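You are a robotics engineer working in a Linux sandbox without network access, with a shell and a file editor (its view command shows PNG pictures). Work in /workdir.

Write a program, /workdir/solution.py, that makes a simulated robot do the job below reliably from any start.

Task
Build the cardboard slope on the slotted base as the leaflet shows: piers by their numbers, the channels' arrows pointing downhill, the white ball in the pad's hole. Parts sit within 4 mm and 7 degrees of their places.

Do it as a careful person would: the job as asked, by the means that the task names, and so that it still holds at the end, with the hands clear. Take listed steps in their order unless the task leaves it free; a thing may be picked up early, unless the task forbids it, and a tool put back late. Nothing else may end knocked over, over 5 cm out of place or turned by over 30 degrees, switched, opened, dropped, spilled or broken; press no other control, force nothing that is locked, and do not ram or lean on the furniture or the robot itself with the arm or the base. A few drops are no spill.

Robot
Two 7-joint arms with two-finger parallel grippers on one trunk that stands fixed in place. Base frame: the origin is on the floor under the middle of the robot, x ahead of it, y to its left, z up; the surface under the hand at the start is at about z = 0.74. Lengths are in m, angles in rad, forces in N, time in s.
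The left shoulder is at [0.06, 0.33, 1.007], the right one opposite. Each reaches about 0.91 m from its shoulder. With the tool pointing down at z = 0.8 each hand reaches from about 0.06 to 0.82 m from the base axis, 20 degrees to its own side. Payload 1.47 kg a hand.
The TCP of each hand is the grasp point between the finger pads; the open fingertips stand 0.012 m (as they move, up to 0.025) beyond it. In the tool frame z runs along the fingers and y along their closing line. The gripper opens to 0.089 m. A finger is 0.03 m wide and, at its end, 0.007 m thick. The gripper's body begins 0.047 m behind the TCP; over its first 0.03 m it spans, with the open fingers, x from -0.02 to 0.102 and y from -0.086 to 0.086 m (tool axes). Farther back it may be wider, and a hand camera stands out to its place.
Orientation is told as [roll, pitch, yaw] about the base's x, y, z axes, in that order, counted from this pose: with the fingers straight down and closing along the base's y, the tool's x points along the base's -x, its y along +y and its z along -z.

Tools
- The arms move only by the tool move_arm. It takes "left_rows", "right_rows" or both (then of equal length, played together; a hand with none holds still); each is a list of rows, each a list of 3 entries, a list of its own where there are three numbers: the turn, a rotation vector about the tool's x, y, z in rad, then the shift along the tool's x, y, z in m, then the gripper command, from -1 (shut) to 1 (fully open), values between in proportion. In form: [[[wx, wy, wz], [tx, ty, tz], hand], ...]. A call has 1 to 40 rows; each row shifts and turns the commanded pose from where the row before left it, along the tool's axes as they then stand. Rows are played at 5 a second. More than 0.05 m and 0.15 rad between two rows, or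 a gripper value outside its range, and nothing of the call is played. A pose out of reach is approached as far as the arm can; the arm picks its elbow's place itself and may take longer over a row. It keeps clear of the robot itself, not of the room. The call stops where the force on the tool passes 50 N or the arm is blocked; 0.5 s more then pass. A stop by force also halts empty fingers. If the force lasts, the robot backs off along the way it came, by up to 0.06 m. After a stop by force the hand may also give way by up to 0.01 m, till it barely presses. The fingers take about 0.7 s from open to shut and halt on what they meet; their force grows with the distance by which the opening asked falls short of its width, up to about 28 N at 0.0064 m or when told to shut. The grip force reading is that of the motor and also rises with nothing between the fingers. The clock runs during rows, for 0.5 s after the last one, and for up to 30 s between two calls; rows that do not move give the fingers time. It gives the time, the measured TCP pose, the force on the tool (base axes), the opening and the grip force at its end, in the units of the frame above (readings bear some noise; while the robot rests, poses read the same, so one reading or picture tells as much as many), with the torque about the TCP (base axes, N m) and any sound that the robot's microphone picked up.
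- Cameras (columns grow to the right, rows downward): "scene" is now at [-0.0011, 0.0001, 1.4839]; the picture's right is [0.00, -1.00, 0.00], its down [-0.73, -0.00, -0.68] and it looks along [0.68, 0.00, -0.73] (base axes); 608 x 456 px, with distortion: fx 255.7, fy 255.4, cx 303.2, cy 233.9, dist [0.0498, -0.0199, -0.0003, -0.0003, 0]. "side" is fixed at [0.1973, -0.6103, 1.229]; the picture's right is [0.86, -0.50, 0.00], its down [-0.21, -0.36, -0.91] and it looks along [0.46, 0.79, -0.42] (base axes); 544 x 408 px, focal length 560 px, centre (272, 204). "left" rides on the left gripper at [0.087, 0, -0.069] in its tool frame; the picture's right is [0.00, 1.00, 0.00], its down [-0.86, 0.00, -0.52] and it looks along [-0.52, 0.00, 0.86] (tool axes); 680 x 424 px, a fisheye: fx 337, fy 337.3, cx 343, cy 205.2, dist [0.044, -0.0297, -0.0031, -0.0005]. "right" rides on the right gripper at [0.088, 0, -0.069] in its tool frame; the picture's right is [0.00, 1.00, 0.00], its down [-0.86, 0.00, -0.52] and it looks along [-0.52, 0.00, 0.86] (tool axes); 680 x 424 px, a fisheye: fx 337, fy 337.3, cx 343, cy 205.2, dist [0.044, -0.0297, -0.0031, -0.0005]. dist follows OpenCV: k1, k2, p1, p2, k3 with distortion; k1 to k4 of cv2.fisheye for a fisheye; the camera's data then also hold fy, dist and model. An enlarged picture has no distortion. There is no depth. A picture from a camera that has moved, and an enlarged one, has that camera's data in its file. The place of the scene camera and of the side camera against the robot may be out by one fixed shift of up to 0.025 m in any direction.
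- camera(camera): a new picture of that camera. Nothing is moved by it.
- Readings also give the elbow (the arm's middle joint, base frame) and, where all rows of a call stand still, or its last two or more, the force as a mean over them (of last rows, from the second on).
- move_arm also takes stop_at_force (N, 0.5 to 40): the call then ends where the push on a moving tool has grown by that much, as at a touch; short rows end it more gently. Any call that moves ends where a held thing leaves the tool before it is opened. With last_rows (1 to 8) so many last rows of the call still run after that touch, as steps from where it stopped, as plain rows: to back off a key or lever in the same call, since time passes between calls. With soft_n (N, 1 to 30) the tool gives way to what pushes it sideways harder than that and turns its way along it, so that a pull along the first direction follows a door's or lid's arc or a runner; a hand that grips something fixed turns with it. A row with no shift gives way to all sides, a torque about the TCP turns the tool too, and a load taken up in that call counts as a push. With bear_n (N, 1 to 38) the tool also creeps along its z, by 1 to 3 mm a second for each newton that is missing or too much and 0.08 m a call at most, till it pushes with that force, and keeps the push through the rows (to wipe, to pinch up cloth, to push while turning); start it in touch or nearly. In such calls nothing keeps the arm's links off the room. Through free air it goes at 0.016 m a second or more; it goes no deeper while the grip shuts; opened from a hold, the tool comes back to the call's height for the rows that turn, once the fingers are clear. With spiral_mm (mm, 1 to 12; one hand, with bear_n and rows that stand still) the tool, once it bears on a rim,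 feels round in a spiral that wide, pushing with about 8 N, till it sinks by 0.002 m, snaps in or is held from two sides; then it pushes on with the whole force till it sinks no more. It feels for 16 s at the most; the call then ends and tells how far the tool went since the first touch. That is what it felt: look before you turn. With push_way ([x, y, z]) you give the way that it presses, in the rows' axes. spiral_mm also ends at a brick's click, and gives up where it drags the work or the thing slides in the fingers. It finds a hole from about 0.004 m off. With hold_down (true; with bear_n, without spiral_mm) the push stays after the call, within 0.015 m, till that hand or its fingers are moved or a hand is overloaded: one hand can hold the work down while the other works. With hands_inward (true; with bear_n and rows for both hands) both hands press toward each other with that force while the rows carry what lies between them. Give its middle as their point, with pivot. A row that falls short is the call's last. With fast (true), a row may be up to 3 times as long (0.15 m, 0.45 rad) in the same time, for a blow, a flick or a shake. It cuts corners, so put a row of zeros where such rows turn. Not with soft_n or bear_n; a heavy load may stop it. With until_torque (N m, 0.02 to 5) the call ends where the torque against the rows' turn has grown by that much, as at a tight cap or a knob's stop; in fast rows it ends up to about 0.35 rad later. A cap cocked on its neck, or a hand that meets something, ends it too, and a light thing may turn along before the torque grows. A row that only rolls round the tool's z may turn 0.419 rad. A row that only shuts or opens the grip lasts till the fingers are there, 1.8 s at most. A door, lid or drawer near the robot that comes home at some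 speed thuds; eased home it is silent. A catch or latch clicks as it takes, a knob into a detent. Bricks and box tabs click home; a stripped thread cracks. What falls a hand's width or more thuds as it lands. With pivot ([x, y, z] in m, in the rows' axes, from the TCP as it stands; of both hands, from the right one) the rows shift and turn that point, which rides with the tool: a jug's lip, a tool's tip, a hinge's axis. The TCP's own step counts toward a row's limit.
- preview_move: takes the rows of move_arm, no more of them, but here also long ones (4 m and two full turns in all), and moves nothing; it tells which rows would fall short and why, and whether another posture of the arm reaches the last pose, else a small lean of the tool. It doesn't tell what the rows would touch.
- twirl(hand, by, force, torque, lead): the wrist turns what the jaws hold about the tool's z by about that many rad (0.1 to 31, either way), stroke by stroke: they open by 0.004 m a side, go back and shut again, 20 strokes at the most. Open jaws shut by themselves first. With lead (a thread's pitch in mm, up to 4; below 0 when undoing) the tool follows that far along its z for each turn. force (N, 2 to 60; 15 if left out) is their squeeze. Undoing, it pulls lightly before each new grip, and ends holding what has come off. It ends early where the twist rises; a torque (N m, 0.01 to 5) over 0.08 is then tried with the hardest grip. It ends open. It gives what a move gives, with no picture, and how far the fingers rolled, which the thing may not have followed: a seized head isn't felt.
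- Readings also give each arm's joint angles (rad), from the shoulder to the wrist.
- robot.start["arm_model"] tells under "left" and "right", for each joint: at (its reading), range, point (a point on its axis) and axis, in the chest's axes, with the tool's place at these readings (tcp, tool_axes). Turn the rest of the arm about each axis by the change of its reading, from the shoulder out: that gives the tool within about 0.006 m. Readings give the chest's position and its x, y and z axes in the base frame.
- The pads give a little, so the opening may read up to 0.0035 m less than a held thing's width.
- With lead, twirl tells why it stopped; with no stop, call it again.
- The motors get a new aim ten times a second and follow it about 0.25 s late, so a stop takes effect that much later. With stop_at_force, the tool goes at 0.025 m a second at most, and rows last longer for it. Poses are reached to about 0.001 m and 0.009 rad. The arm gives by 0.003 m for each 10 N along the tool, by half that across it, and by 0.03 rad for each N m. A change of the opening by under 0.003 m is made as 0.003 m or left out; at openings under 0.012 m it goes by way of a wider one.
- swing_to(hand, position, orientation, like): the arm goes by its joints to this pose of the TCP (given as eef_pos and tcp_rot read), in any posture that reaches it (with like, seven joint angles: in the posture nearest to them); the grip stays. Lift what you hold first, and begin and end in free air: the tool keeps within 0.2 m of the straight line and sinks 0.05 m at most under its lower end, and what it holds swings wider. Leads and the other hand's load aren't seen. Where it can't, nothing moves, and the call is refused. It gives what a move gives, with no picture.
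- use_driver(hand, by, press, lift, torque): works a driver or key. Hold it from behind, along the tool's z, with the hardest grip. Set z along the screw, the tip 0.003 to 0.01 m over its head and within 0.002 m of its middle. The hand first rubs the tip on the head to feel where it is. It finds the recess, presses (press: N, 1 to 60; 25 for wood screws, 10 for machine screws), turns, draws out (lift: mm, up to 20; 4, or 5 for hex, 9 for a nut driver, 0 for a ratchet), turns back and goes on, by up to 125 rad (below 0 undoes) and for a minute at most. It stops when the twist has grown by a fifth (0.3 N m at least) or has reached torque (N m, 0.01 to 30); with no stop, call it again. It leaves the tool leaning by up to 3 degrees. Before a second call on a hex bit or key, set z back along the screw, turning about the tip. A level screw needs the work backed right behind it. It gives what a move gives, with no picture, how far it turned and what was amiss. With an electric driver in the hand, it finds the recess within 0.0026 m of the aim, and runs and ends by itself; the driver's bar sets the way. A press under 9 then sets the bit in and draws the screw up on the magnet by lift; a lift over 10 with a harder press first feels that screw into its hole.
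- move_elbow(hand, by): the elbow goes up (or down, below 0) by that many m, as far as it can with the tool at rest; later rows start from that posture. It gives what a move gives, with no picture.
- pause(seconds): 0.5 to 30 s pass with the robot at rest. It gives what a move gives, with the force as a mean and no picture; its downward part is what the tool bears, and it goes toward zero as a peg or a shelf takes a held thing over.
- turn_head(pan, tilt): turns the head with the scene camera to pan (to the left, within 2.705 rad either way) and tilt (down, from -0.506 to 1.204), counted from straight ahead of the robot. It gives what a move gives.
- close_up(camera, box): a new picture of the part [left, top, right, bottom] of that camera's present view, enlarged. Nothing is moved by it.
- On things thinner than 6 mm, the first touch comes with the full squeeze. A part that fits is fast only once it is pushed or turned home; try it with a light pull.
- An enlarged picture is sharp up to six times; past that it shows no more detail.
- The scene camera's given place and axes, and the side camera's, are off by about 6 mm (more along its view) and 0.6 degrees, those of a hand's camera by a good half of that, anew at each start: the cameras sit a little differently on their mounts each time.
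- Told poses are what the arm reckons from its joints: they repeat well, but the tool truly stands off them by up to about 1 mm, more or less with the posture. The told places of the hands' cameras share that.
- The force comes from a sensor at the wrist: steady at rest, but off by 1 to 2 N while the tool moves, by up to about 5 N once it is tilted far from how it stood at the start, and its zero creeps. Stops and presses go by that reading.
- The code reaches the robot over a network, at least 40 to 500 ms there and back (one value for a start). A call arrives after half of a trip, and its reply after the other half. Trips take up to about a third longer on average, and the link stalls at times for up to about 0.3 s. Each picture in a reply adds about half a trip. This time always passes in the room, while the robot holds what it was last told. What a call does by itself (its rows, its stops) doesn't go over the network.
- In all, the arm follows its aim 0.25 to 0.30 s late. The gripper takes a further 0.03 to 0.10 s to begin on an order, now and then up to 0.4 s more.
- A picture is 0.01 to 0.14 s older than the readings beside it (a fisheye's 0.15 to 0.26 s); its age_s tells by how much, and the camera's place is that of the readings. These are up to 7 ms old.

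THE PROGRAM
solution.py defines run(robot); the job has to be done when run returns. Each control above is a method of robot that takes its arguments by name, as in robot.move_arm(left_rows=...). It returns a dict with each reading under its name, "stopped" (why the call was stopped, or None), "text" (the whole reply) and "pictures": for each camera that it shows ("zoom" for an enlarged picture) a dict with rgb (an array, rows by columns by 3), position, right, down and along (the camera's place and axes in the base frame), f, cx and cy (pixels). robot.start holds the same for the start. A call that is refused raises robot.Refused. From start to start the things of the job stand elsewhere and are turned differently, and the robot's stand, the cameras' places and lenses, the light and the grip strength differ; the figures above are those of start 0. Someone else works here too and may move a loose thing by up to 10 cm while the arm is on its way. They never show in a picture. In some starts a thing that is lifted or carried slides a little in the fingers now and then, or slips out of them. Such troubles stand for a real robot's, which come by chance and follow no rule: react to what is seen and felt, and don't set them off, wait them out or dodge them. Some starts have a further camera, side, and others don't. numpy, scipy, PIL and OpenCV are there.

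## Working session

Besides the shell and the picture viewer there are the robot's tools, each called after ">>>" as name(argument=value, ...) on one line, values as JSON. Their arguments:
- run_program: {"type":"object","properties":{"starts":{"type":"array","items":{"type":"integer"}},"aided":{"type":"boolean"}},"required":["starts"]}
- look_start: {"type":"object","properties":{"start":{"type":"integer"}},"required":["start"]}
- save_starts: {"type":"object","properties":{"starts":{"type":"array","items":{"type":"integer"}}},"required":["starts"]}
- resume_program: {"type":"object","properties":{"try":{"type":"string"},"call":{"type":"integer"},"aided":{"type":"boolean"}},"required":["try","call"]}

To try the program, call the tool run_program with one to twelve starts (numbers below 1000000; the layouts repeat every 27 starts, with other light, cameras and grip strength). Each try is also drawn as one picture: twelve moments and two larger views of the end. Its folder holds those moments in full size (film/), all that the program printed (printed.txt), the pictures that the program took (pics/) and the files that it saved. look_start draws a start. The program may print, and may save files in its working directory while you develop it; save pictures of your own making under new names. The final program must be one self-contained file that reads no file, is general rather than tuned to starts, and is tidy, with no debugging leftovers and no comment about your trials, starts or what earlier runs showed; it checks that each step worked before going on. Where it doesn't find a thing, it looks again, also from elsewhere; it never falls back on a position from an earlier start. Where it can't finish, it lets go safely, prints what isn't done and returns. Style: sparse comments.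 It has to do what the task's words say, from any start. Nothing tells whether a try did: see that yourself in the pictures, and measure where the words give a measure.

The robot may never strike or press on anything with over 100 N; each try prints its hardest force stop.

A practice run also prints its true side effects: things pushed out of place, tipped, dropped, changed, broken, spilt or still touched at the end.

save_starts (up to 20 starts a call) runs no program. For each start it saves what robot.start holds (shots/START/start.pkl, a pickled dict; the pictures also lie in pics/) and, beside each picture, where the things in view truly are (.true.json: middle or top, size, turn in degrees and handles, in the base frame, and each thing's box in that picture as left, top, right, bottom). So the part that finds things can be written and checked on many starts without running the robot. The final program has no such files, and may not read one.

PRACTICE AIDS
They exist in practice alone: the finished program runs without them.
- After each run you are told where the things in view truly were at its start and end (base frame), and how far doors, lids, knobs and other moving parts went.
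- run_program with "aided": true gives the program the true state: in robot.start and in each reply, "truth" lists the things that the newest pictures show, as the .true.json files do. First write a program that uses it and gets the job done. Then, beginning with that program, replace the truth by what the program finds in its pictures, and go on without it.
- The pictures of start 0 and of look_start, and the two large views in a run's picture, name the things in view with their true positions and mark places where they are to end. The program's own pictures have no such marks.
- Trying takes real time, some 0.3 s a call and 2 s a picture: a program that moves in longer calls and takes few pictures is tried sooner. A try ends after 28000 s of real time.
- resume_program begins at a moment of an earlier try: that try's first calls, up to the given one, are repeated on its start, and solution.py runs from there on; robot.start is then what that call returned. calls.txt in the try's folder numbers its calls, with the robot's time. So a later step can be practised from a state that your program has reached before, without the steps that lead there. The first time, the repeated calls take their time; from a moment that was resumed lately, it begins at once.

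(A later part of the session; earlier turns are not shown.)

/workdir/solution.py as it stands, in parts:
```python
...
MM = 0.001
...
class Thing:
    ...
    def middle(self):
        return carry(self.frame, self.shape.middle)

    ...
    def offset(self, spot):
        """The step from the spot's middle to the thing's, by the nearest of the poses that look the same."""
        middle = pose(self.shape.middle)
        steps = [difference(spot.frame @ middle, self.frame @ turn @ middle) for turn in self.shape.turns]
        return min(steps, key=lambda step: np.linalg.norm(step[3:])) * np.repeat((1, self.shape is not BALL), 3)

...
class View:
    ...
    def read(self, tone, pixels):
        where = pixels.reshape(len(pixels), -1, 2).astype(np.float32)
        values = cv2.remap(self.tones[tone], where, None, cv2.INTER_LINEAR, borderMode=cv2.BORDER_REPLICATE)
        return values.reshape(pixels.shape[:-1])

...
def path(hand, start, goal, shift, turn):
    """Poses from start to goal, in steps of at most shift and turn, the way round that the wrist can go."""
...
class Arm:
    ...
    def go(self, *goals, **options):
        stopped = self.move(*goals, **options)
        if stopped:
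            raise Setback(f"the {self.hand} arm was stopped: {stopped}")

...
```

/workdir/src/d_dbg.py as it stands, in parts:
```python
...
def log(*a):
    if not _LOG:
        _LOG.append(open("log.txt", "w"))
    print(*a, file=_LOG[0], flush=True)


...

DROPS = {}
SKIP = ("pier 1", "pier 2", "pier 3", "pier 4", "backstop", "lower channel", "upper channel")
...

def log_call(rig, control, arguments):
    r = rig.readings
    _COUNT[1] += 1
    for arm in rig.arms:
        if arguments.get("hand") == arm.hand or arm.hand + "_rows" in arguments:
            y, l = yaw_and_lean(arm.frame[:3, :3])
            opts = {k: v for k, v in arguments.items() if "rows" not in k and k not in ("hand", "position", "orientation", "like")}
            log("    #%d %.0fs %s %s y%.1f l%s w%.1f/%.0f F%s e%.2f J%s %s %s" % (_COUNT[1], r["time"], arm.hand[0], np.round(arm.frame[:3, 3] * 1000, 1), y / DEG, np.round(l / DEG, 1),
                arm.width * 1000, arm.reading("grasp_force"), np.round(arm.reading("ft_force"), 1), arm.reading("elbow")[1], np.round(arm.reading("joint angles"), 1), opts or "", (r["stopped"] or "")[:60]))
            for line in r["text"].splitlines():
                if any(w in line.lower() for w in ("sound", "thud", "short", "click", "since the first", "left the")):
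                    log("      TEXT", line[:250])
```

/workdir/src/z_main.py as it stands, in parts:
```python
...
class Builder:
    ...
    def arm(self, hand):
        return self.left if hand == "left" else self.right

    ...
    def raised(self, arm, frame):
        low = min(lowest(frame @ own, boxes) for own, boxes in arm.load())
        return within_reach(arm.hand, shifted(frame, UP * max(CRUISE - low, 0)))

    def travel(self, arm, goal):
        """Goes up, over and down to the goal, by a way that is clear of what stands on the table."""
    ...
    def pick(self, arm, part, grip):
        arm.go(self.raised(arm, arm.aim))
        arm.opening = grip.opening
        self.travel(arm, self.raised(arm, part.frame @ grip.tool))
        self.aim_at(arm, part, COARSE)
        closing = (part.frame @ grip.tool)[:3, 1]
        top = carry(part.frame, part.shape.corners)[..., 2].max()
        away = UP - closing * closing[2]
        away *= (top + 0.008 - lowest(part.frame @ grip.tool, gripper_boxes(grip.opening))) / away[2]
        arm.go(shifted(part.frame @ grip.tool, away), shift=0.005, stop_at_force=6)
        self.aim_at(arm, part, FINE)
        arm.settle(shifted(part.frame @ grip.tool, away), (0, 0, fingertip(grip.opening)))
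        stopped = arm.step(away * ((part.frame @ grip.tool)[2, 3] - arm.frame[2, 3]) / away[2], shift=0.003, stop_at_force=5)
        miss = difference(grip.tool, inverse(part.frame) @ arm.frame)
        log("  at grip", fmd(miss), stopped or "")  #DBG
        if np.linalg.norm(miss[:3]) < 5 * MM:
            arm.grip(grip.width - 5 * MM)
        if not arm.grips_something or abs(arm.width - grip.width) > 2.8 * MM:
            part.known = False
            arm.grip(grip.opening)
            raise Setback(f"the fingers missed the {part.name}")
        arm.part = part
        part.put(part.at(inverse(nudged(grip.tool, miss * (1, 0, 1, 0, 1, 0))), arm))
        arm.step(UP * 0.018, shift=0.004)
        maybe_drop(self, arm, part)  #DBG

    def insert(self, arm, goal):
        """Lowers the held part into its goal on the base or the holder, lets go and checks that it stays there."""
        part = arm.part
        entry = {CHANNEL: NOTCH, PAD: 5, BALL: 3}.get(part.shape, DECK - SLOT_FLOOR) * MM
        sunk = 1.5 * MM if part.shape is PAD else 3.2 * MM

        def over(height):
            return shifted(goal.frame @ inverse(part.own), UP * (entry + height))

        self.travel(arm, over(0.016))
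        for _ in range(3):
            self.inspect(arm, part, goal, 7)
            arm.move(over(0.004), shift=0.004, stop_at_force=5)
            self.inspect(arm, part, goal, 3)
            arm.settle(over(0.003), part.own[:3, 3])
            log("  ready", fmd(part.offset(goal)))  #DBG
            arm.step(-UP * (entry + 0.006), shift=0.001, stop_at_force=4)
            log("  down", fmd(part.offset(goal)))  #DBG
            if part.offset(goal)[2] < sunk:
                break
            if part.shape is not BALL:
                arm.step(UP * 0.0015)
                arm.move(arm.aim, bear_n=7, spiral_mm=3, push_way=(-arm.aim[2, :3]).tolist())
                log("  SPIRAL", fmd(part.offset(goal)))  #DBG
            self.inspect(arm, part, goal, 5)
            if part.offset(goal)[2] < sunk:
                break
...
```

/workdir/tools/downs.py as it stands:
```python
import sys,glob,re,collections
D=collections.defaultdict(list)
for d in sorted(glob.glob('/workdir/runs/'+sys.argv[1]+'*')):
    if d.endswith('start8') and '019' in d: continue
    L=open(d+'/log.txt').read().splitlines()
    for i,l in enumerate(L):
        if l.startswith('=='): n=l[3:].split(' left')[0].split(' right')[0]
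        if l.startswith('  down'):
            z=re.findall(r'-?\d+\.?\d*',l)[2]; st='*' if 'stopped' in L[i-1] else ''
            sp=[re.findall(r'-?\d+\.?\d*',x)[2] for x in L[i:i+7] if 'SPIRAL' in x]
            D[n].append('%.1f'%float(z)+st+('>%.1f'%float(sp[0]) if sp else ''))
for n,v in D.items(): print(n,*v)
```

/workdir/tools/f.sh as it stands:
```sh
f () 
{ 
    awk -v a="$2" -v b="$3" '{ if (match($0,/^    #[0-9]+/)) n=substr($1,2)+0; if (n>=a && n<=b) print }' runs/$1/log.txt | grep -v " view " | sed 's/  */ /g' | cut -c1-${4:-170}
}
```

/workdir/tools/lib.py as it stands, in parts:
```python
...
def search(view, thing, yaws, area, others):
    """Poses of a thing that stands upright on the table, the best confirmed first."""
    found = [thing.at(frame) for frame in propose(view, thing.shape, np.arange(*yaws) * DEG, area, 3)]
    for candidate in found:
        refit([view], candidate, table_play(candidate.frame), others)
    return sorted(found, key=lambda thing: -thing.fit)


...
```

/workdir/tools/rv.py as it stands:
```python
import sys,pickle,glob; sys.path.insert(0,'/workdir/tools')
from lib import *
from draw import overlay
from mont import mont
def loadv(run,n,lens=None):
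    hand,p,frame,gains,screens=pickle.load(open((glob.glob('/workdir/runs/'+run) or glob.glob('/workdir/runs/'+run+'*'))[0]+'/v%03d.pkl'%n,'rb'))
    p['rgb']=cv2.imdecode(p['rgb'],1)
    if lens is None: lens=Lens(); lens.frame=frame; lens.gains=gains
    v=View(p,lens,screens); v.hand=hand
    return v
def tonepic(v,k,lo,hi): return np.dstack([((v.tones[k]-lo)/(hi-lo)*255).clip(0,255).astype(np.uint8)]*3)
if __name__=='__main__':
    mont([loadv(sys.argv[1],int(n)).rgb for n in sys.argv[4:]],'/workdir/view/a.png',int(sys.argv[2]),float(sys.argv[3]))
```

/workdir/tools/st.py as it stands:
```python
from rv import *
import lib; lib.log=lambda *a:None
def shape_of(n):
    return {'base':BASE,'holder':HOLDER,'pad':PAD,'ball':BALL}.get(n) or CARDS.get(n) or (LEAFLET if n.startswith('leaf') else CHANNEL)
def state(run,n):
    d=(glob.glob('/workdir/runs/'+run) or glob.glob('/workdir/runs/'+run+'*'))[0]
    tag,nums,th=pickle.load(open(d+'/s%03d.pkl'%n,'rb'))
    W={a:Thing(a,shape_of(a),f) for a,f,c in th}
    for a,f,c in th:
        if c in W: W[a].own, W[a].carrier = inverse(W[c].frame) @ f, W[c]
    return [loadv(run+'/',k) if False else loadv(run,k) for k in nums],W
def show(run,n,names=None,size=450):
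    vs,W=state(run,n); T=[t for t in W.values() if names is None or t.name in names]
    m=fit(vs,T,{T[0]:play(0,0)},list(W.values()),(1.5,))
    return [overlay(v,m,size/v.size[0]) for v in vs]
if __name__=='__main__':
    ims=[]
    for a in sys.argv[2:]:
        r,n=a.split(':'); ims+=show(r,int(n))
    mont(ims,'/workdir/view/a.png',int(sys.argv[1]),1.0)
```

```bash
cd /workdir; source tools/f.sh; f 021_start24 52 73 150; python tools/st.py 3 $(ls runs/021_start24/s0*.pkl | tail -5 | head -3 | sed 's/.*\/s0*\([0-9]*\).pkl/021_start24:\1/')
```

```text
 inspect pad base 1.00 [-0.1 0.3 0.8] [ 0. 0. -0.] part 0.99 [-0.8 -1.1 -0.6] [-0. -0.6 0.2] dev [-0.9 -1.1 -0.6] [-0. -0.6 0.2] vs truth [-1.6 -0.8 0
== ball right cost 193.0 grip [-13.6 -2.4 18. ] [180. -52. 10.] open 24 to base [ 558.2 -117.7 781.7] [-12.5 50.9 73.9]
 #53 135s r [ 557.6 -118.2 889.6] y-179.5 l[-0.3 -0.3] w55.9/0 F[ 0. -0.2 0.1] e-0.28 J[ 0.4 0.3 0. 1.9 -0. 1. 0.4] 
 #54 139s r [ 833.7 -277.8 890.2] y-169.6 l[ 9.4 -50.9] w23.9/0 F[ 0.2 -0.2 -0.7] e-0.35 J[-0.1 0.8 0.3 1.6 -0. -0.1 -0.2] 
 confirm ball 1.0 [-1. 1.3 0. ] [0. 0. 0.] vs truth [-2.5 0.4 0.5]
 #56 146s r [ 832.2 -276.5 791.3] y-169.6 l[ 9.4 -50.9] w23.9/0 F[ 0. -0.1 -0.1] e-0.35 J[-0.1 1. 0.2 1.5 -0. -0.3 -0.2] {'stop_at_force': 6} 
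 confirm ball 1.0 [ 0.5 -0.3 0. ] [0. 0. 0.] vs truth [-2. 0.1 0.5]
 #58 147s r [ 832. -278.7 791.4] y-169.6 l[ 9.4 -50.9] w23.9/0 F[-0.1 -0.1 -0.3] e-0.35 J[-0.1 1. 0.2 1.5 -0.1 -0.3 -0.2] 
 #59 150s r [ 831.4 -278.4 766.7] y-169.6 l[ 9.4 -50.9] w23.9/0 F[ 0.1 -0.2 -0.5] e-0.35 J[-0.1 1.1 0.2 1.5 -0.1 -0.3 -0.2] {'stop_at_force': 5} 
 at grip [-1.2 -0.1 -0.3] [ 0.4 -0.2 -0.2] 
 #60 151s r [ 831.5 -278.5 766.7] y-169.6 l[ 9.4 -50.9] w18.7/18 F[ 0.1 -0.4 -0.3] e-0.35 J[-0.1 1.1 0.2 1.5 -0.1 -0.3 -0.2] 
 #61 153s r [ 831.5 -278.5 784.1] y-169.6 l[ 9.4 -50.9] w18.7/17 F[ 0.3 -0.2 -0.5] e-0.35 J[-0.1 1. 0.2 1.5 -0.1 -0.3 -0.2] 
 #62 160s r [ 557.7 -112.5 823.7] y-89.8 l[ 0. -0.] w18.7/18 F[ 0. -0.2 -0.3] e-0.30 J[ 0.1 0.4 0.4 1.9 -0.2 0.8 -1. ] 
 inspect ball base 0.86 [1.3 0.5 0.5] [ 0. 0. -0.1] part 0.70 [0.9 0.1 0.6] [-0. 0. -0.] dev [-13.4 -2. 14.7] [-0. -0. 0.] vs truth [-0.2 1.1 1.1]
 #64 162s r [ 557. -115.4 811. ] y-89.8 l[-0. 0.1] w18.7/18 F[ 0. -0.4 0.2] e-0.30 J[ 0.1 0.5 0.4 1.9 -0.2 0.8 -1. ] {'stop_at_force': 5} 
 inspect ball base 0.88 [1.2 0.5 0.1] [ 0. 0. -0.1] part 0.90 [-0.3 -0. -0.2] [-0. 0. -0.] dev [-6. 0.2 4.6] [-0. -0. 0.] vs truth [ 0. -0.1 1.5]
 #66 164s r [ 558.3 -115.4 810.2] y-89.8 l[-0. 0.1] w18.7/18 F[-0.2 -0.4 -0.1] e-0.30 J[ 0.1 0.5 0.4 1.9 -0.2 0.8 -1. ] 
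 ready [-5.2 -1. 4.1] [-0. -0. 0.]
 #67 167s r [ 558.7 -114.5 804.9] y-89.8 l[-0. 0.1] w18.7/18 F[-0.1 -0.4 0.6] e-0.30 J[ 0.1 0.5 0.4 1.9 -0.2 0.8 -1. ] {'stop_at_force': 4} stopped in
 down [-0.5 -0.5 1.6] [-0. -0. 0.]
 #68 168s r [ 558.5 -115.7 804.8] y-89.8 l[-0. 0.1] w24.7/0 F[ 0. -0.3 -0.1] e-0.30 J[ 0.1 0.5 0.4 1.9 -0.2 0.8 -1. ] 
 #69 170s r [ 558. -115.2 839.7] y-89.8 l[ 0. -0.] w24.7/0 F[-0.2 -0.1 -0.1] e-0.30 J[ 0. 0.4 0.4 1.9 -0.2 0.9 -1. ] 
 inspect ball base 0.83 [1.4 0.9 0.1] [ 0. 0. -0.1] part 1.00 [-0.2 0. 1.2] [ 0. -0. 0.] dev [-0.2 0. 1.2] [ 0. -0. 0.] vs truth [-0.3 -0.4 0.8]
 #71 173s l [ 480.1 340.5 1050.1] y-90.1 l[-14.9 -0.4] w88.9/0 F[-0.5 -0.5 -0.5] e0.34 J[-0. -0.2 -0.1 2. 0.2 1.4 1.4] 
 #72 174s r [ 557.6 -115.5 891.8] y-89.8 l[-0. 0.1] w24.7/0 F[-0.1 -0.6 -0.2] e-0.30 J[ 0. 0.3 0.4 1.9 -0.2 1. -1.1] 
 #73 181s r [ 550.2 -350.7 1049.8] y90.3 l[15. -0.1] w88.4/0 F[ 0. -0.4 -0.1] e-0.34 J[-0.2 0.1 0. 1.7 0.3 1.4 1.3] 
```

View /workdir/view/a.png

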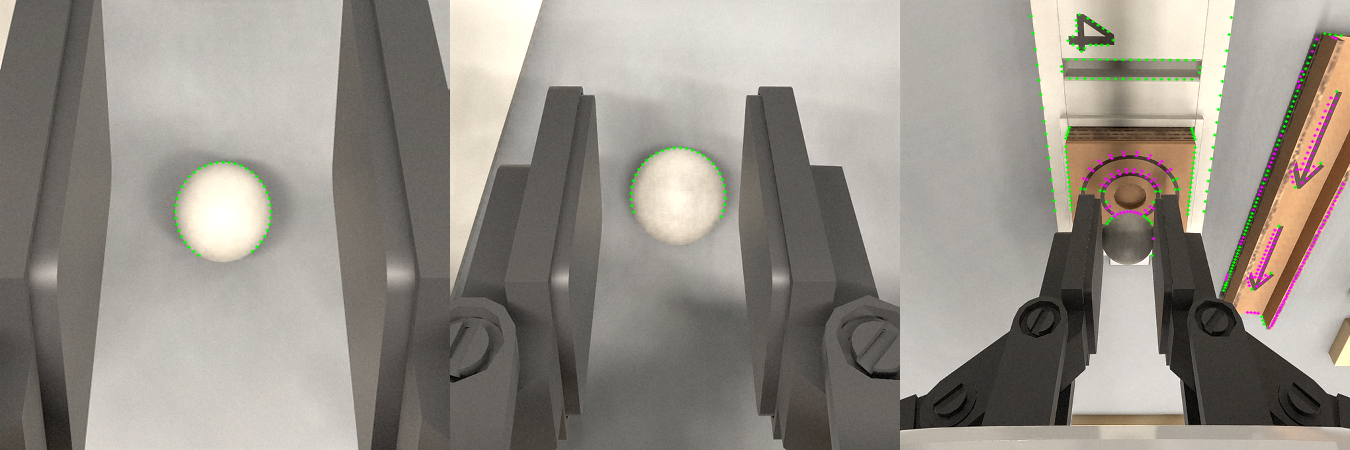

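```bash
cd /workdir; python - <<'E'
def sub(path,a,b,n=1):
    s=open(path).read(); assert s.count(a)>=1,(path,a); open(path,'w').write(s.replace(a,b) if n==0 else s.replace(a,b,n))
M,D='src/z_main.py','src/d_dbg.py'
s=open(D).read(); a=s.index("DROPS = {}"); b=s.index("\n\ndef log_call")
s=s[:a]+'''DROPS = ["pier 1", "pier 2", "pier 3", "pier 4", "pad", "backstop", "lower channel", "upper channel", "ball"]
SKIP = ()
SEED = 1


def maybe_drop(builder, arm, goal):
    part = arm.part
    if part.name in DROPS:
        DROPS.remove(part.name)
        r = np.random.default_rng(int(abs(builder.rig.robot.start["left_eef_pos"][1]) * 1e5) * 20 + len(DROPS) + 1000003 * SEED)
        way = [arm.aim, builder.raised(arm, arm.aim), builder.raised(arm, goal), goal]
        k, t = r.choice(3, p=(0.35, 0.45, 0.2)), r.random()
        steps = [way[k]] + path(arm.hand, way[k], way[k + 1], 0.01, 0.05)
        arm.go(*way[1:k + 1], steps[int(t * len(steps))])
        log("NOTE test drop", part.name, k, round(t, 2))
        arm.opening = arm.width + 4 * MM
        arm.go(*way[k + 1:], goal)
'''+s[b:]
open(D,'w').write(s)
sub(M,"        maybe_drop(self, arm, part)  #DBG\n","")
sub(M,"""        self.travel(arm, over(0.016))
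""","""        def proud():
            return part.middle[2] - goal.middle[2]

        maybe_drop(self, arm, over(0.016))  #DBG
        self.travel(arm, over(0.016))
""")
sub(M,"part.offset(goal)[2]","proud()",0)
E
python tools/build.py; grep -n "proud" solution.py
```

```text
1561:        def proud():
1574:            if proud() < sunk:
1581:            if proud() < sunk:
1583:            arm.step(UP * (entry + 0.012 - proud()), shift=0.004)
```

>>> run_program(starts=[2,6,9,14], aided=true)

```text
start 2: the program ran to its end; ended at 1810 s after 870 calls; force stops 0; side effects: none; picture: runs/022_start2/film.png
truly, at the start (base frame, m): card pier middle [0.671, 0.213, 0.798], turned -74.0 degrees; card pier middle [0.638, 0.328, 0.79], turned -74.0 degrees; card pier middle [0.682, 0.175, 0.776], turned -74.0 degrees; card pier middle [0.649, 0.29, 0.769], turned -74.0 degrees; card backstop middle [0.66, 0.251, 0.776], turned -74.0 degrees; card channel middle [0.636, -0.175, 0.749], turned -94.0 degrees; card channel middle [0.717, 0.044, 0.749], turned -120.0 degrees; target pad middle [0.555, -0.276, 0.748], turned 131.0 degrees; white ball middle [0.74, -0.166, 0.749], turned -165.0 degrees; pier holder middle [0.66, 0.251, 0.749], turned -74.0 degrees; metal spacer middle [0.576, -0.398, 0.76], turned -90.0 degrees; orange ball middle [0.532, -0.422, 0.755], turned 90.0 degrees; metal spacer middle [0.624, -0.398, 0.76], turned -90.0 degrees; ball rest middle [0.724, -0.265, 0.745], turned -90.0 degrees; metal spacer middle [0.576, -0.446, 0.76], turned -90.0 degrees; orange ball middle [0.532, -0.47, 0.755], turned 90.0 degrees
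truly, at the end (base frame, m): card pier middle [0.559, 0.09, 0.798], turned -90.0 degrees; card pier middle [0.623, 0.32, 0.776], turned -76.0 degrees; card pier middle [0.559, 0.04, 0.776], turned 90.0 degrees; card pier middle [0.648, 0.292, 0.769], turned -74.0 degrees; card backstop middle [0.559, -0.155, 0.776], turned 90.0 degrees; card channel middle [0.559, -0.016, 0.792], turned -90.0 degrees; card channel middle [0.559, 0.139, 0.81], turned -90.0 degrees; target pad middle [0.559, -0.126, 0.768], turned -180.0 degrees; white ball middle [0.56, -0.091, 0.775], turned 146.0 degrees; metal spacer middle [0.576, -0.398, 0.76], turned -90.0 degrees; metal spacer middle [0.624, -0.398, 0.76], turned -90.0 degrees; orange ball middle [0.532, -0.422, 0.755], turned 90.0 degrees; metal spacer middle [0.576, -0.446, 0.76], turned -90.0 degrees; metal spacer middle [0.624, -0.446, 0.76], turned -90.0 degrees; orange ball middle [0.532, -0.47, 0.755], turned 90.0 degrees; metal spacer middle [0.576, -0.494, 0.76], turned -90.0 degrees
solution.py:1634: UserWarning: Gimbal lock detected. Setting third angle to zero since it is not possible to uniquely determine all angles.
  self.transfer(part, failed)

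start 6: the program ran to its end; ended at 960 s after 500 calls; force stops 0; side effects: none; picture: runs/022_start6/film.png
truly, at the start (base frame, m): card pier middle [0.71, 0.206, 0.798], turned -79.0 degrees; card pier middle [0.687, 0.324, 0.79], turned -79.0 degrees; card pier middle [0.717, 0.167, 0.776], turned -79.0 degrees; card pier middle [0.695, 0.285, 0.769], turned -79.0 degrees; card backstop middle [0.702, 0.246, 0.776], turned -79.0 degrees; card channel middle [0.671, -0.061, 0.749], turned 93.0 degrees; card channel middle [0.728, -0.142, 0.749], turned -92.0 degrees; target pad middle [0.639, -0.254, 0.748], turned 70.0 degrees; white ball middle [0.576, -0.243, 0.749], turned -68.0 degrees; pier holder middle [0.702, 0.246, 0.749], turned -79.0 degrees; metal spacer middle [0.576, -0.398, 0.76], turned -90.0 degrees; orange ball middle [0.532, -0.422, 0.755], turned 90.0 degrees; ball rest middle [0.724, -0.265, 0.745], turned -90.0 degrees; metal spacer middle [0.624, -0.398, 0.76], turned -90.0 degrees; metal spacer middle [0.576, -0.446, 0.76], turned -90.0 degrees; orange ball middle [0.532, -0.47, 0.755], turned 90.0 degrees
truly, at the end (base frame, m): card pier middle [0.559, 0.2, 0.798], turned -90.0 degrees; card pier middle [0.559, 0.09, 0.79], turned -90.0 degrees; card pier middle [0.559, 0.04, 0.776], turned -90.0 degrees; card pier middle [0.559, -0.07, 0.769], turned -90.0 degrees; card backstop middle [0.559, -0.155, 0.776], turned 90.0 degrees; card channel middle [0.559, -0.016, 0.793], turned -90.0 degrees; card channel middle [0.559, 0.144, 0.836], turned -90.0 degrees; target pad middle [0.559, -0.118, 0.766], turned 90.0 degrees; white ball middle [0.563, -0.139, 0.783], turned -66.0 degrees; metal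 spacer middle [0.576, -0.398, 0.76], turned -90.0 degrees; metal spacer middle [0.624, -0.398, 0.76], turned -90.0 degrees; orange ball middle [0.532, -0.422, 0.755], turned 90.0 degrees; metal spacer middle [0.576, -0.446, 0.76], turned -90.0 degrees; metal spacer middle [0.624, -0.446, 0.76], turned -90.0 degrees; orange ball middle [0.532, -0.47, 0.755], turned 90.0 degrees; metal spacer middle [0.576, -0.494, 0.76], turned -90.0 degrees
solution.py:1634: UserWarning: Gimbal lock detected. Setting third angle to zero since it is not possible to uniquely determine all angles.
  self.transfer(part, failed)

start 9: the program ran to its end; ended at 809 s after 406 calls; force stops 0; side effects: none; picture: runs/022_start9/film.png
truly, at the start (base frame, m): card pier middle [0.675, 0.196, 0.798], turned -110.0 degrees; card pier middle [0.716, 0.309, 0.79], turned -110.0 degrees; card pier middle [0.662, 0.159, 0.776], turned -110.0 degrees; card pier middle [0.703, 0.272, 0.769], turned -110.0 degrees; card backstop middle [0.689, 0.234, 0.776], turned -110.0 degrees; card channel middle [0.646, -0.029, 0.749], turned -93.0 degrees; card channel middle [0.721, -0.019, 0.749], turned -83.0 degrees; target pad middle [0.601, -0.172, 0.748], turned 135.0 degrees; white ball middle [0.763, -0.226, 0.749], turned -73.0 degrees; metal spacer middle [0.576, -0.298, 0.76], turned -90.0 degrees; orange ball middle [0.532, -0.322, 0.755], turned 90.0 degrees; metal spacer middle [0.624, -0.298, 0.76], turned -90.0 degrees; metal spacer middle [0.576, -0.346, 0.76], turned -90.0 degrees; orange ball middle [0.532, -0.37, 0.755], turned 90.0 degrees; ball rest middle [0.724, -0.165, 0.745], turned -90.0 degrees; metal spacer middle [0.624, -0.346, 0.76], turned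 -90.0 degrees
truly, at the end (base frame, m): card pier middle [0.559, 0.3, 0.798], turned 90.0 degrees; card pier middle [0.559, 0.19, 0.79], turned -90.0 degrees; card pier middle [0.559, 0.14, 0.776], turned -90.0 degrees; card pier middle [0.559, 0.03, 0.769], turned -90.0 degrees; card backstop middle [0.559, -0.055, 0.776], turned 90.0 degrees; card channel middle [0.559, 0.084, 0.793], turned -90.0 degrees; card channel middle [0.602, 0.15, 0.757], turned -91.0 degrees; target pad middle [0.559, -0.018, 0.766], turned -180.0 degrees; white ball middle [0.559, -0.018, 0.781], turned -117.0 degrees; metal spacer middle [0.576, -0.298, 0.76], turned -90.0 degrees; metal spacer middle [0.624, -0.298, 0.76], turned -90.0 degrees; orange ball middle [0.532, -0.322, 0.755], turned 90.0 degrees; metal spacer middle [0.576, -0.346, 0.76], turned -90.0 degrees; metal spacer middle [0.624, -0.346, 0.76], turned -90.0 degrees; orange ball middle [0.532, -0.37, 0.755], turned 90.0 degrees; metal spacer middle [0.576, -0.394, 0.76], turned -90.0 degrees

start 14: the program ran to its end; ended at 850 s after 425 calls; force stops 0; side effects: none; picture: runs/022_start14/film.png
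truly, at the start (base frame, m): card pier middle [0.655, 0.157, 0.798], turned -86.0 degrees; card pier middle [0.647, 0.277, 0.79], turned -86.0 degrees; card pier middle [0.658, 0.118, 0.776], turned -86.0 degrees; card pier middle [0.65, 0.237, 0.769], turned -86.0 degrees; card backstop middle [0.653, 0.197, 0.776], turned -86.0 degrees; card channel middle [0.653, -0.085, 0.749], turned 113.0 degrees; card channel middle [0.751, -0.157, 0.749], turned -92.0 degrees; target pad middle [0.492, -0.192, 0.748], turned -13.0 degrees; white ball middle [0.654, -0.349, 0.749], turned -35.0 degrees; pier holder middle [0.653, 0.197, 0.749], turned -86.0 degrees; metal spacer middle [0.576, -0.448, 0.76], turned -90.0 degrees; orange ball middle [0.532, -0.472, 0.755], turned 90.0 degrees; ball rest middle [0.724, -0.315, 0.745], turned -90.0 degrees; metal spacer middle [0.624, -0.448, 0.76], turned -90.0 degrees; metal spacer middle [0.576, -0.496, 0.76], turned -90.0 degrees
truly, at the end (base frame, m): card pier middle [0.559, 0.15, 0.798], turned -90.0 degrees; card pier middle [0.559, 0.04, 0.79], turned -90.0 degrees; card pier middle [0.559, -0.01, 0.776], turned -90.0 degrees; card pier middle [0.65, 0.231, 0.769], turned -86.0 degrees; card backstop middle [0.559, -0.205, 0.776], turned -91.0 degrees; card channel middle [0.559, 0.095, 0.836], turned -90.0 degrees; card channel middle [0.559, -0.066, 0.791], turned -90.0 degrees; target pad middle [0.559, -0.168, 0.766], turned 1.0 degrees; white ball middle [0.559, -0.168, 0.781], turned -23.0 degrees; metal spacer middle [0.576, -0.448, 0.76], turned -90.0 degrees; metal spacer middle [0.624, -0.448, 0.76], turned -90.0 degrees; orange ball middle [0.532, -0.472, 0.755], turned 90.0 degrees; metal spacer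 middle [0.576, -0.496, 0.76], turned -90.0 degrees; metal spacer middle [0.624, -0.496, 0.76], turned -90.0 degrees; orange ball middle [0.532, -0.52, 0.755], turned 90.0 degrees; metal spacer middle [0.576, -0.544, 0.76], turned -90.0 degrees
```

```bash
cd /workdir; cat > tools/brief.py <<'E'
import sys,glob,re
def nm(n): return {'pier':'P'+n[-1],'pad':'pad','back':'B','lowe':'lo','uppe':'up','ball':'ball'}[n[:4].strip()]
for d in sorted(glob.glob('/workdir/runs/'+sys.argv[1]+'*'),key=lambda d:(d.split('_')[0],int(d.split('start')[-1]))):
    print(d.split('/')[-1],end=':')
    try: L=open(d+'/log.txt').read().splitlines()
    except Exception: print('no log'); continue
    t='';v=''
    for l in L:
        m=re.match(r'    #(\d+) (\d+)s',l)
        if m: t='#'+m.group(1); T=m.group(2)
        m=re.match(r'    #(\d+) view (\d+)',l)
        if m: v=m.group(2)
        if l.startswith('=='):
            m=re.match(r'== (.*) (left|right) cost ([\d.]+)',l); to=l.split(' to ')[1][0]; c=float(m.group(3))
            print(' %s:%s%s%s'%(nm(m.group(1)),m.group(2)[0].upper(),'%.0f'%c if c>12 else '','' if to=='b' else '>'+to),end='')
        elif 'SPIRAL' in l: print('~',end='')
        elif l.startswith('NOTE test drop'): print('\n   DROP'+l.split()[-2],end='')
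        elif l.startswith('NOTE unwind'): pass
        elif l.startswith('  fallen'):
            m=re.match(r'  fallen (.*?) ([\d.]+) \[[^\]]*\] \[[^\]]*\](?: vs truth \[([^\]]*)\] (.*))?',l)
            tr=eval(m.group(4)) if m.group(4) else None
            e=max(abs(float(x)) for x in m.group(3).split()) if tr else -1
            print(' {f%03d %s e%.0f%s}'%(int(v)-2,m.group(2),e,' t%d z%d'%(tr['tilt'],tr['centre'][2]*1000) if tr and e<15 else ''),end='')
        elif l.startswith(('SETBACK','STUCK','NOTE')):
            x=re.sub(r'the (pier \d|pad|backstop|lower channel|upper channel|ball) ?','',l); x=re.sub(r'^(SETBACK|STUCK) (pier \d|pad|backstop|lower channel|upper channel|ball) ',lambda m:'STUCK ' if m.group(1)=='STUCK' else '',x)
            x=x.replace('slipped from the fingers','slip').replace("isn't where it was",'gone').replace('NOTE poor fit in hand','poor').replace('the fingers missed','missed').replace('; the commanded pose is now the measured one','')
            print(' [%s %s]'%(t,re.sub(' +',' ',x).strip()[:90]),end='')
        elif 'TEXT' in l and 'short' in l: print(' [%s short]'%t,end='')
        elif 'inspect' in l and len(sys.argv)>2:
            m=re.search(r'part ([\d.]+) \[([^\]]*)\] \[([^\]]*)\]',l); w=[abs(float(x)) for x in m.group(2).split()]; a=[abs(float(x)) for x in m.group(3).split()]
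            if float(m.group(1))<0.55 or max(w)>3.2 or max(a)>3.2: print(' <%s>'%re.sub(' +',' ',m.group(0)[5:]),end='')
    print('',t,T+'s')
    p=open(d+'/printed.txt').read().strip()
    if p and 'Gimbal' not in p: print('   PRINTED',p[-600:])
E
python tools/brief.py 022
```

```text
022_start2: P1:L
   DROP0 [#42 slip] {f019 0.66 e1 t0 z798} P1:L56>t P1:L20~ P2:L
   DROP1 [#112 slip] {f041 0.48 e94} P2:L56>t P2:L21 P3:L
   DROP0 [#168 slip] {f057 0.42 e1 t0 z776} P3:L~~~ [#230 won't go in] {f081 0.56 e1 t0 z776} P3:L56>t P3:R21 [#268 poor pier 3 0.48] [#271 poor pier 3 0.41]~ P4:L [#294 missed] {f099 0.25 e29} {f102 0.12 e227} {f107 0.25 e25} {f112 0.03 e721} [#338 STUCK can't be found] pad:R
   DROP1 [#351 slip] pad:R~ B:L
   DROP1 [#388 slip] {f129 0.98 e0 t0 z788} B:R56>t B:R20~~~ lo:R
   DROP0 [#473 slip] lo:R~~~ [#519 won't go in] lo:R~ [#545 didn't stay in its place] lo:R31 [#554 gone] {f184 0.94 e1 t19 z793} lo:L~ [#588 didn't stay in its place] lo:R99 [#597 gone] lo:R96 [#606 gone] lo:R96 [#616 gone] lo:R98 [#627 gone] lo:L96 [#637 gone] [#637 STUCK gone] up:R
   DROP0 [#651 slip] up:R [#675 didn't stay in its place] {f218 0.88 e1 t36 z810} up:L [#704 didn't stay in its place] {f227 0.45 e19} up:L [#716 gone] {f232 0.9 e2 t36 z810} up:L [#744 didn't stay in its place] {f241 0.48 e20} up:L [#764 poor upper channel 0.4] [#766 poor upper channel 0.37] [#772 didn't stay in its place] {f250 0.93 e1 t41 z817} up:L [#784 the left arm was stopped: stopped in row 7 (left hand): the arm was blocked] up:L [#786 the left arm was stopped: stopped in row 3 (left hand): the arm was blocked (forearm on so] up:L [#803 didn't stay in its place] {f260 0.43 e3 t36 z810} up:R [#815 the left arm was stopped: stopped in row 7 (left hand): the arm was blocked (forearm on so] [#815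 STUCK the left arm was stopped: stopped in row 7 (left hand): the arm was blocked (forearm] ball:R
   DROP0 [#829 slip] ball:R #870 1810s
022_start6: P1:L
   DROP0 [#42 slip] {f019 0.81 e2 t74 z779} P1:L P2:L
   DROP0 [#85 slip] {f033 0.0 e234} {f036 0.62 e1 t0 z790} P2:L P3:L
   DROP0 [#135 slip] {f050 0.26 e1 t0 z776} {f053 0.53 e1 t0 z776} P3:L P4:L
   DROP2 [#186 slip] {f067 0.92 e0 t0 z769} pad:R [#201 gone] pad:R
   DROP0 [#219 slip] pad:R~ B:L
   DROP1 [#258 slip] {f087 0.11 e210} {f090 0.99 e0 t0 z770} B:R56>t B:R20 [#302 missed] {f098 0.99 e1 t90 z743} B:R20 [#320 missed] {f104 0.98 e1 t90 z743} B:R20 [#338 missed] {f110 0.99 e1 t90 z743} B:R20 [#355 missed] {f116 0.99 e1 t90 z743} B:R21 lo:R
   DROP0 [#396 slip] lo:R up:R
   DROP1 [#430 slip] up:L ball:R
   DROP1 [#468 slip] [#495 STUCK can't be found] #500 960s
022_start9: P1:L
   DROP1 [#41 slip] {f019 0.96 e1 t90 z761} P1:R22 P2:L
   DROP0 [#86 slip] {f033 0.72 e12 t0 z790} P2:L [#106 poor pier 2 0.43]~ P3:L
   DROP2 [#132 slip] {f049 0.97 e2 t12 z781} P3:L~ P4:L
   DROP2 [#178 slip] {f065 0.92 e1 t14 z774} P4:L pad:R
   DROP1 [#224 slip] {f080 0.99 e1 t0 z770} pad:R B:L
   DROP1 [#268 slip] {f091 0.98 e2 t90 z766} B:L14 lo:R
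   DROP0 [#316 slip] lo:R up:L
   DROP1 [#354 slip] {f115 0.99 e1 t138 z757} [#364 STUCK there is no way to grip] ball:R
   DROP0 [#378 slip] ball:R #406 809s
022_start14: P1:L
   DROP0 [#42 slip] {f019 0.77 e0 t0 z798} P1:L P2:L
   DROP1 [#85 slip] {f033 0.9 e1 t0 z802} P2:R [#97 the left arm was stopped: stopped in row 9 (left hand): the arm was blocked (forearm on so] P2:R P3:L
   DROP2 [#131 slip] {f047 0.89 e1 t12 z781} P3:R~ P4:L
   DROP0 [#181 slip] {f063 0.0 e352} {f066 0.16 e343} {f070 0.3 e326} {f074 0.57 e2 t0 z769} [#218 STUCK there is no way to grip] pad:R
   DROP1 [#232 slip] {f081 1.0 e1 t0 z770} pad:R~ B:L
   DROP2 [#279 slip] {f093 0.97 e0 t14 z781} B:R lo:R
   DROP0 [#326 slip] lo:R up:R
   DROP0 [#361 slip] up:R ball:R
   DROP0 [#398 slip] ball:R #425 850s
```

```bash
cd /workdir; grep -A1 "^  fallen" runs/022_start2/log.txt | head -5 | cut -c1-220; cd tools; python tf.py p ../runs/022_start2/f019.pkl ../runs/022_start2/f041.pkl ../runs/022_start2/f057.pkl
```

```text
  fallen pier 1 0.66 [669.8 213.4 849.8] [179.9  -0.1 106.5] vs truth [-1.1  0.5 -0.2] {'centre': [0.671, 0.213, 0.798], 'yaw': -74.0, 'tilt': 0, 'foot_top_z': [0.746, 0.85]}
== pier 1 left cost 55.9 grip [23.7 -0.  -2.3] [  0.  50. 180.] open 62 to table [448.2 -23.1 743. ] [-90. -90.   0.]
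--
  fallen pier 2 0.48 [557.6 200.4 849.9] [179.9  -0.5 -89.3] vs truth [-71.4 -94.   19.9] {'centre': [0.629, 0.294, 0.786], 'yaw': -86.0, 'tilt': 52, 'foot_top_z': [0.753, 0.818]}
== pier 2 left cost 56.2 grip [-22.6   0.   51. ] [  0. -40. 180.] open 62 to table [417.1  -2.2 743. ] [-45.  90.   0.]
ns/022_start2/f019.pkl pier 1 1.2s [0.66 0.65 0.68 0.59] err [-1.1  0.5 -0.2] (-74.0, 0) [180.  -0. 107.]
ns/022_start2/f041.pkl pier 2 1.1s [0.48 0.35 0.04 0.04] err [-71.4 -94.   19.9] (-86.0, 52) [180.  -0. -89.]
ns/022_start2/f057.pkl pier 3 1.4s [0.42 0.42 0.35 0.33] err [-0.6  0.8  0.2] (-74.0, 0) [ -0.   0. -73.]
```

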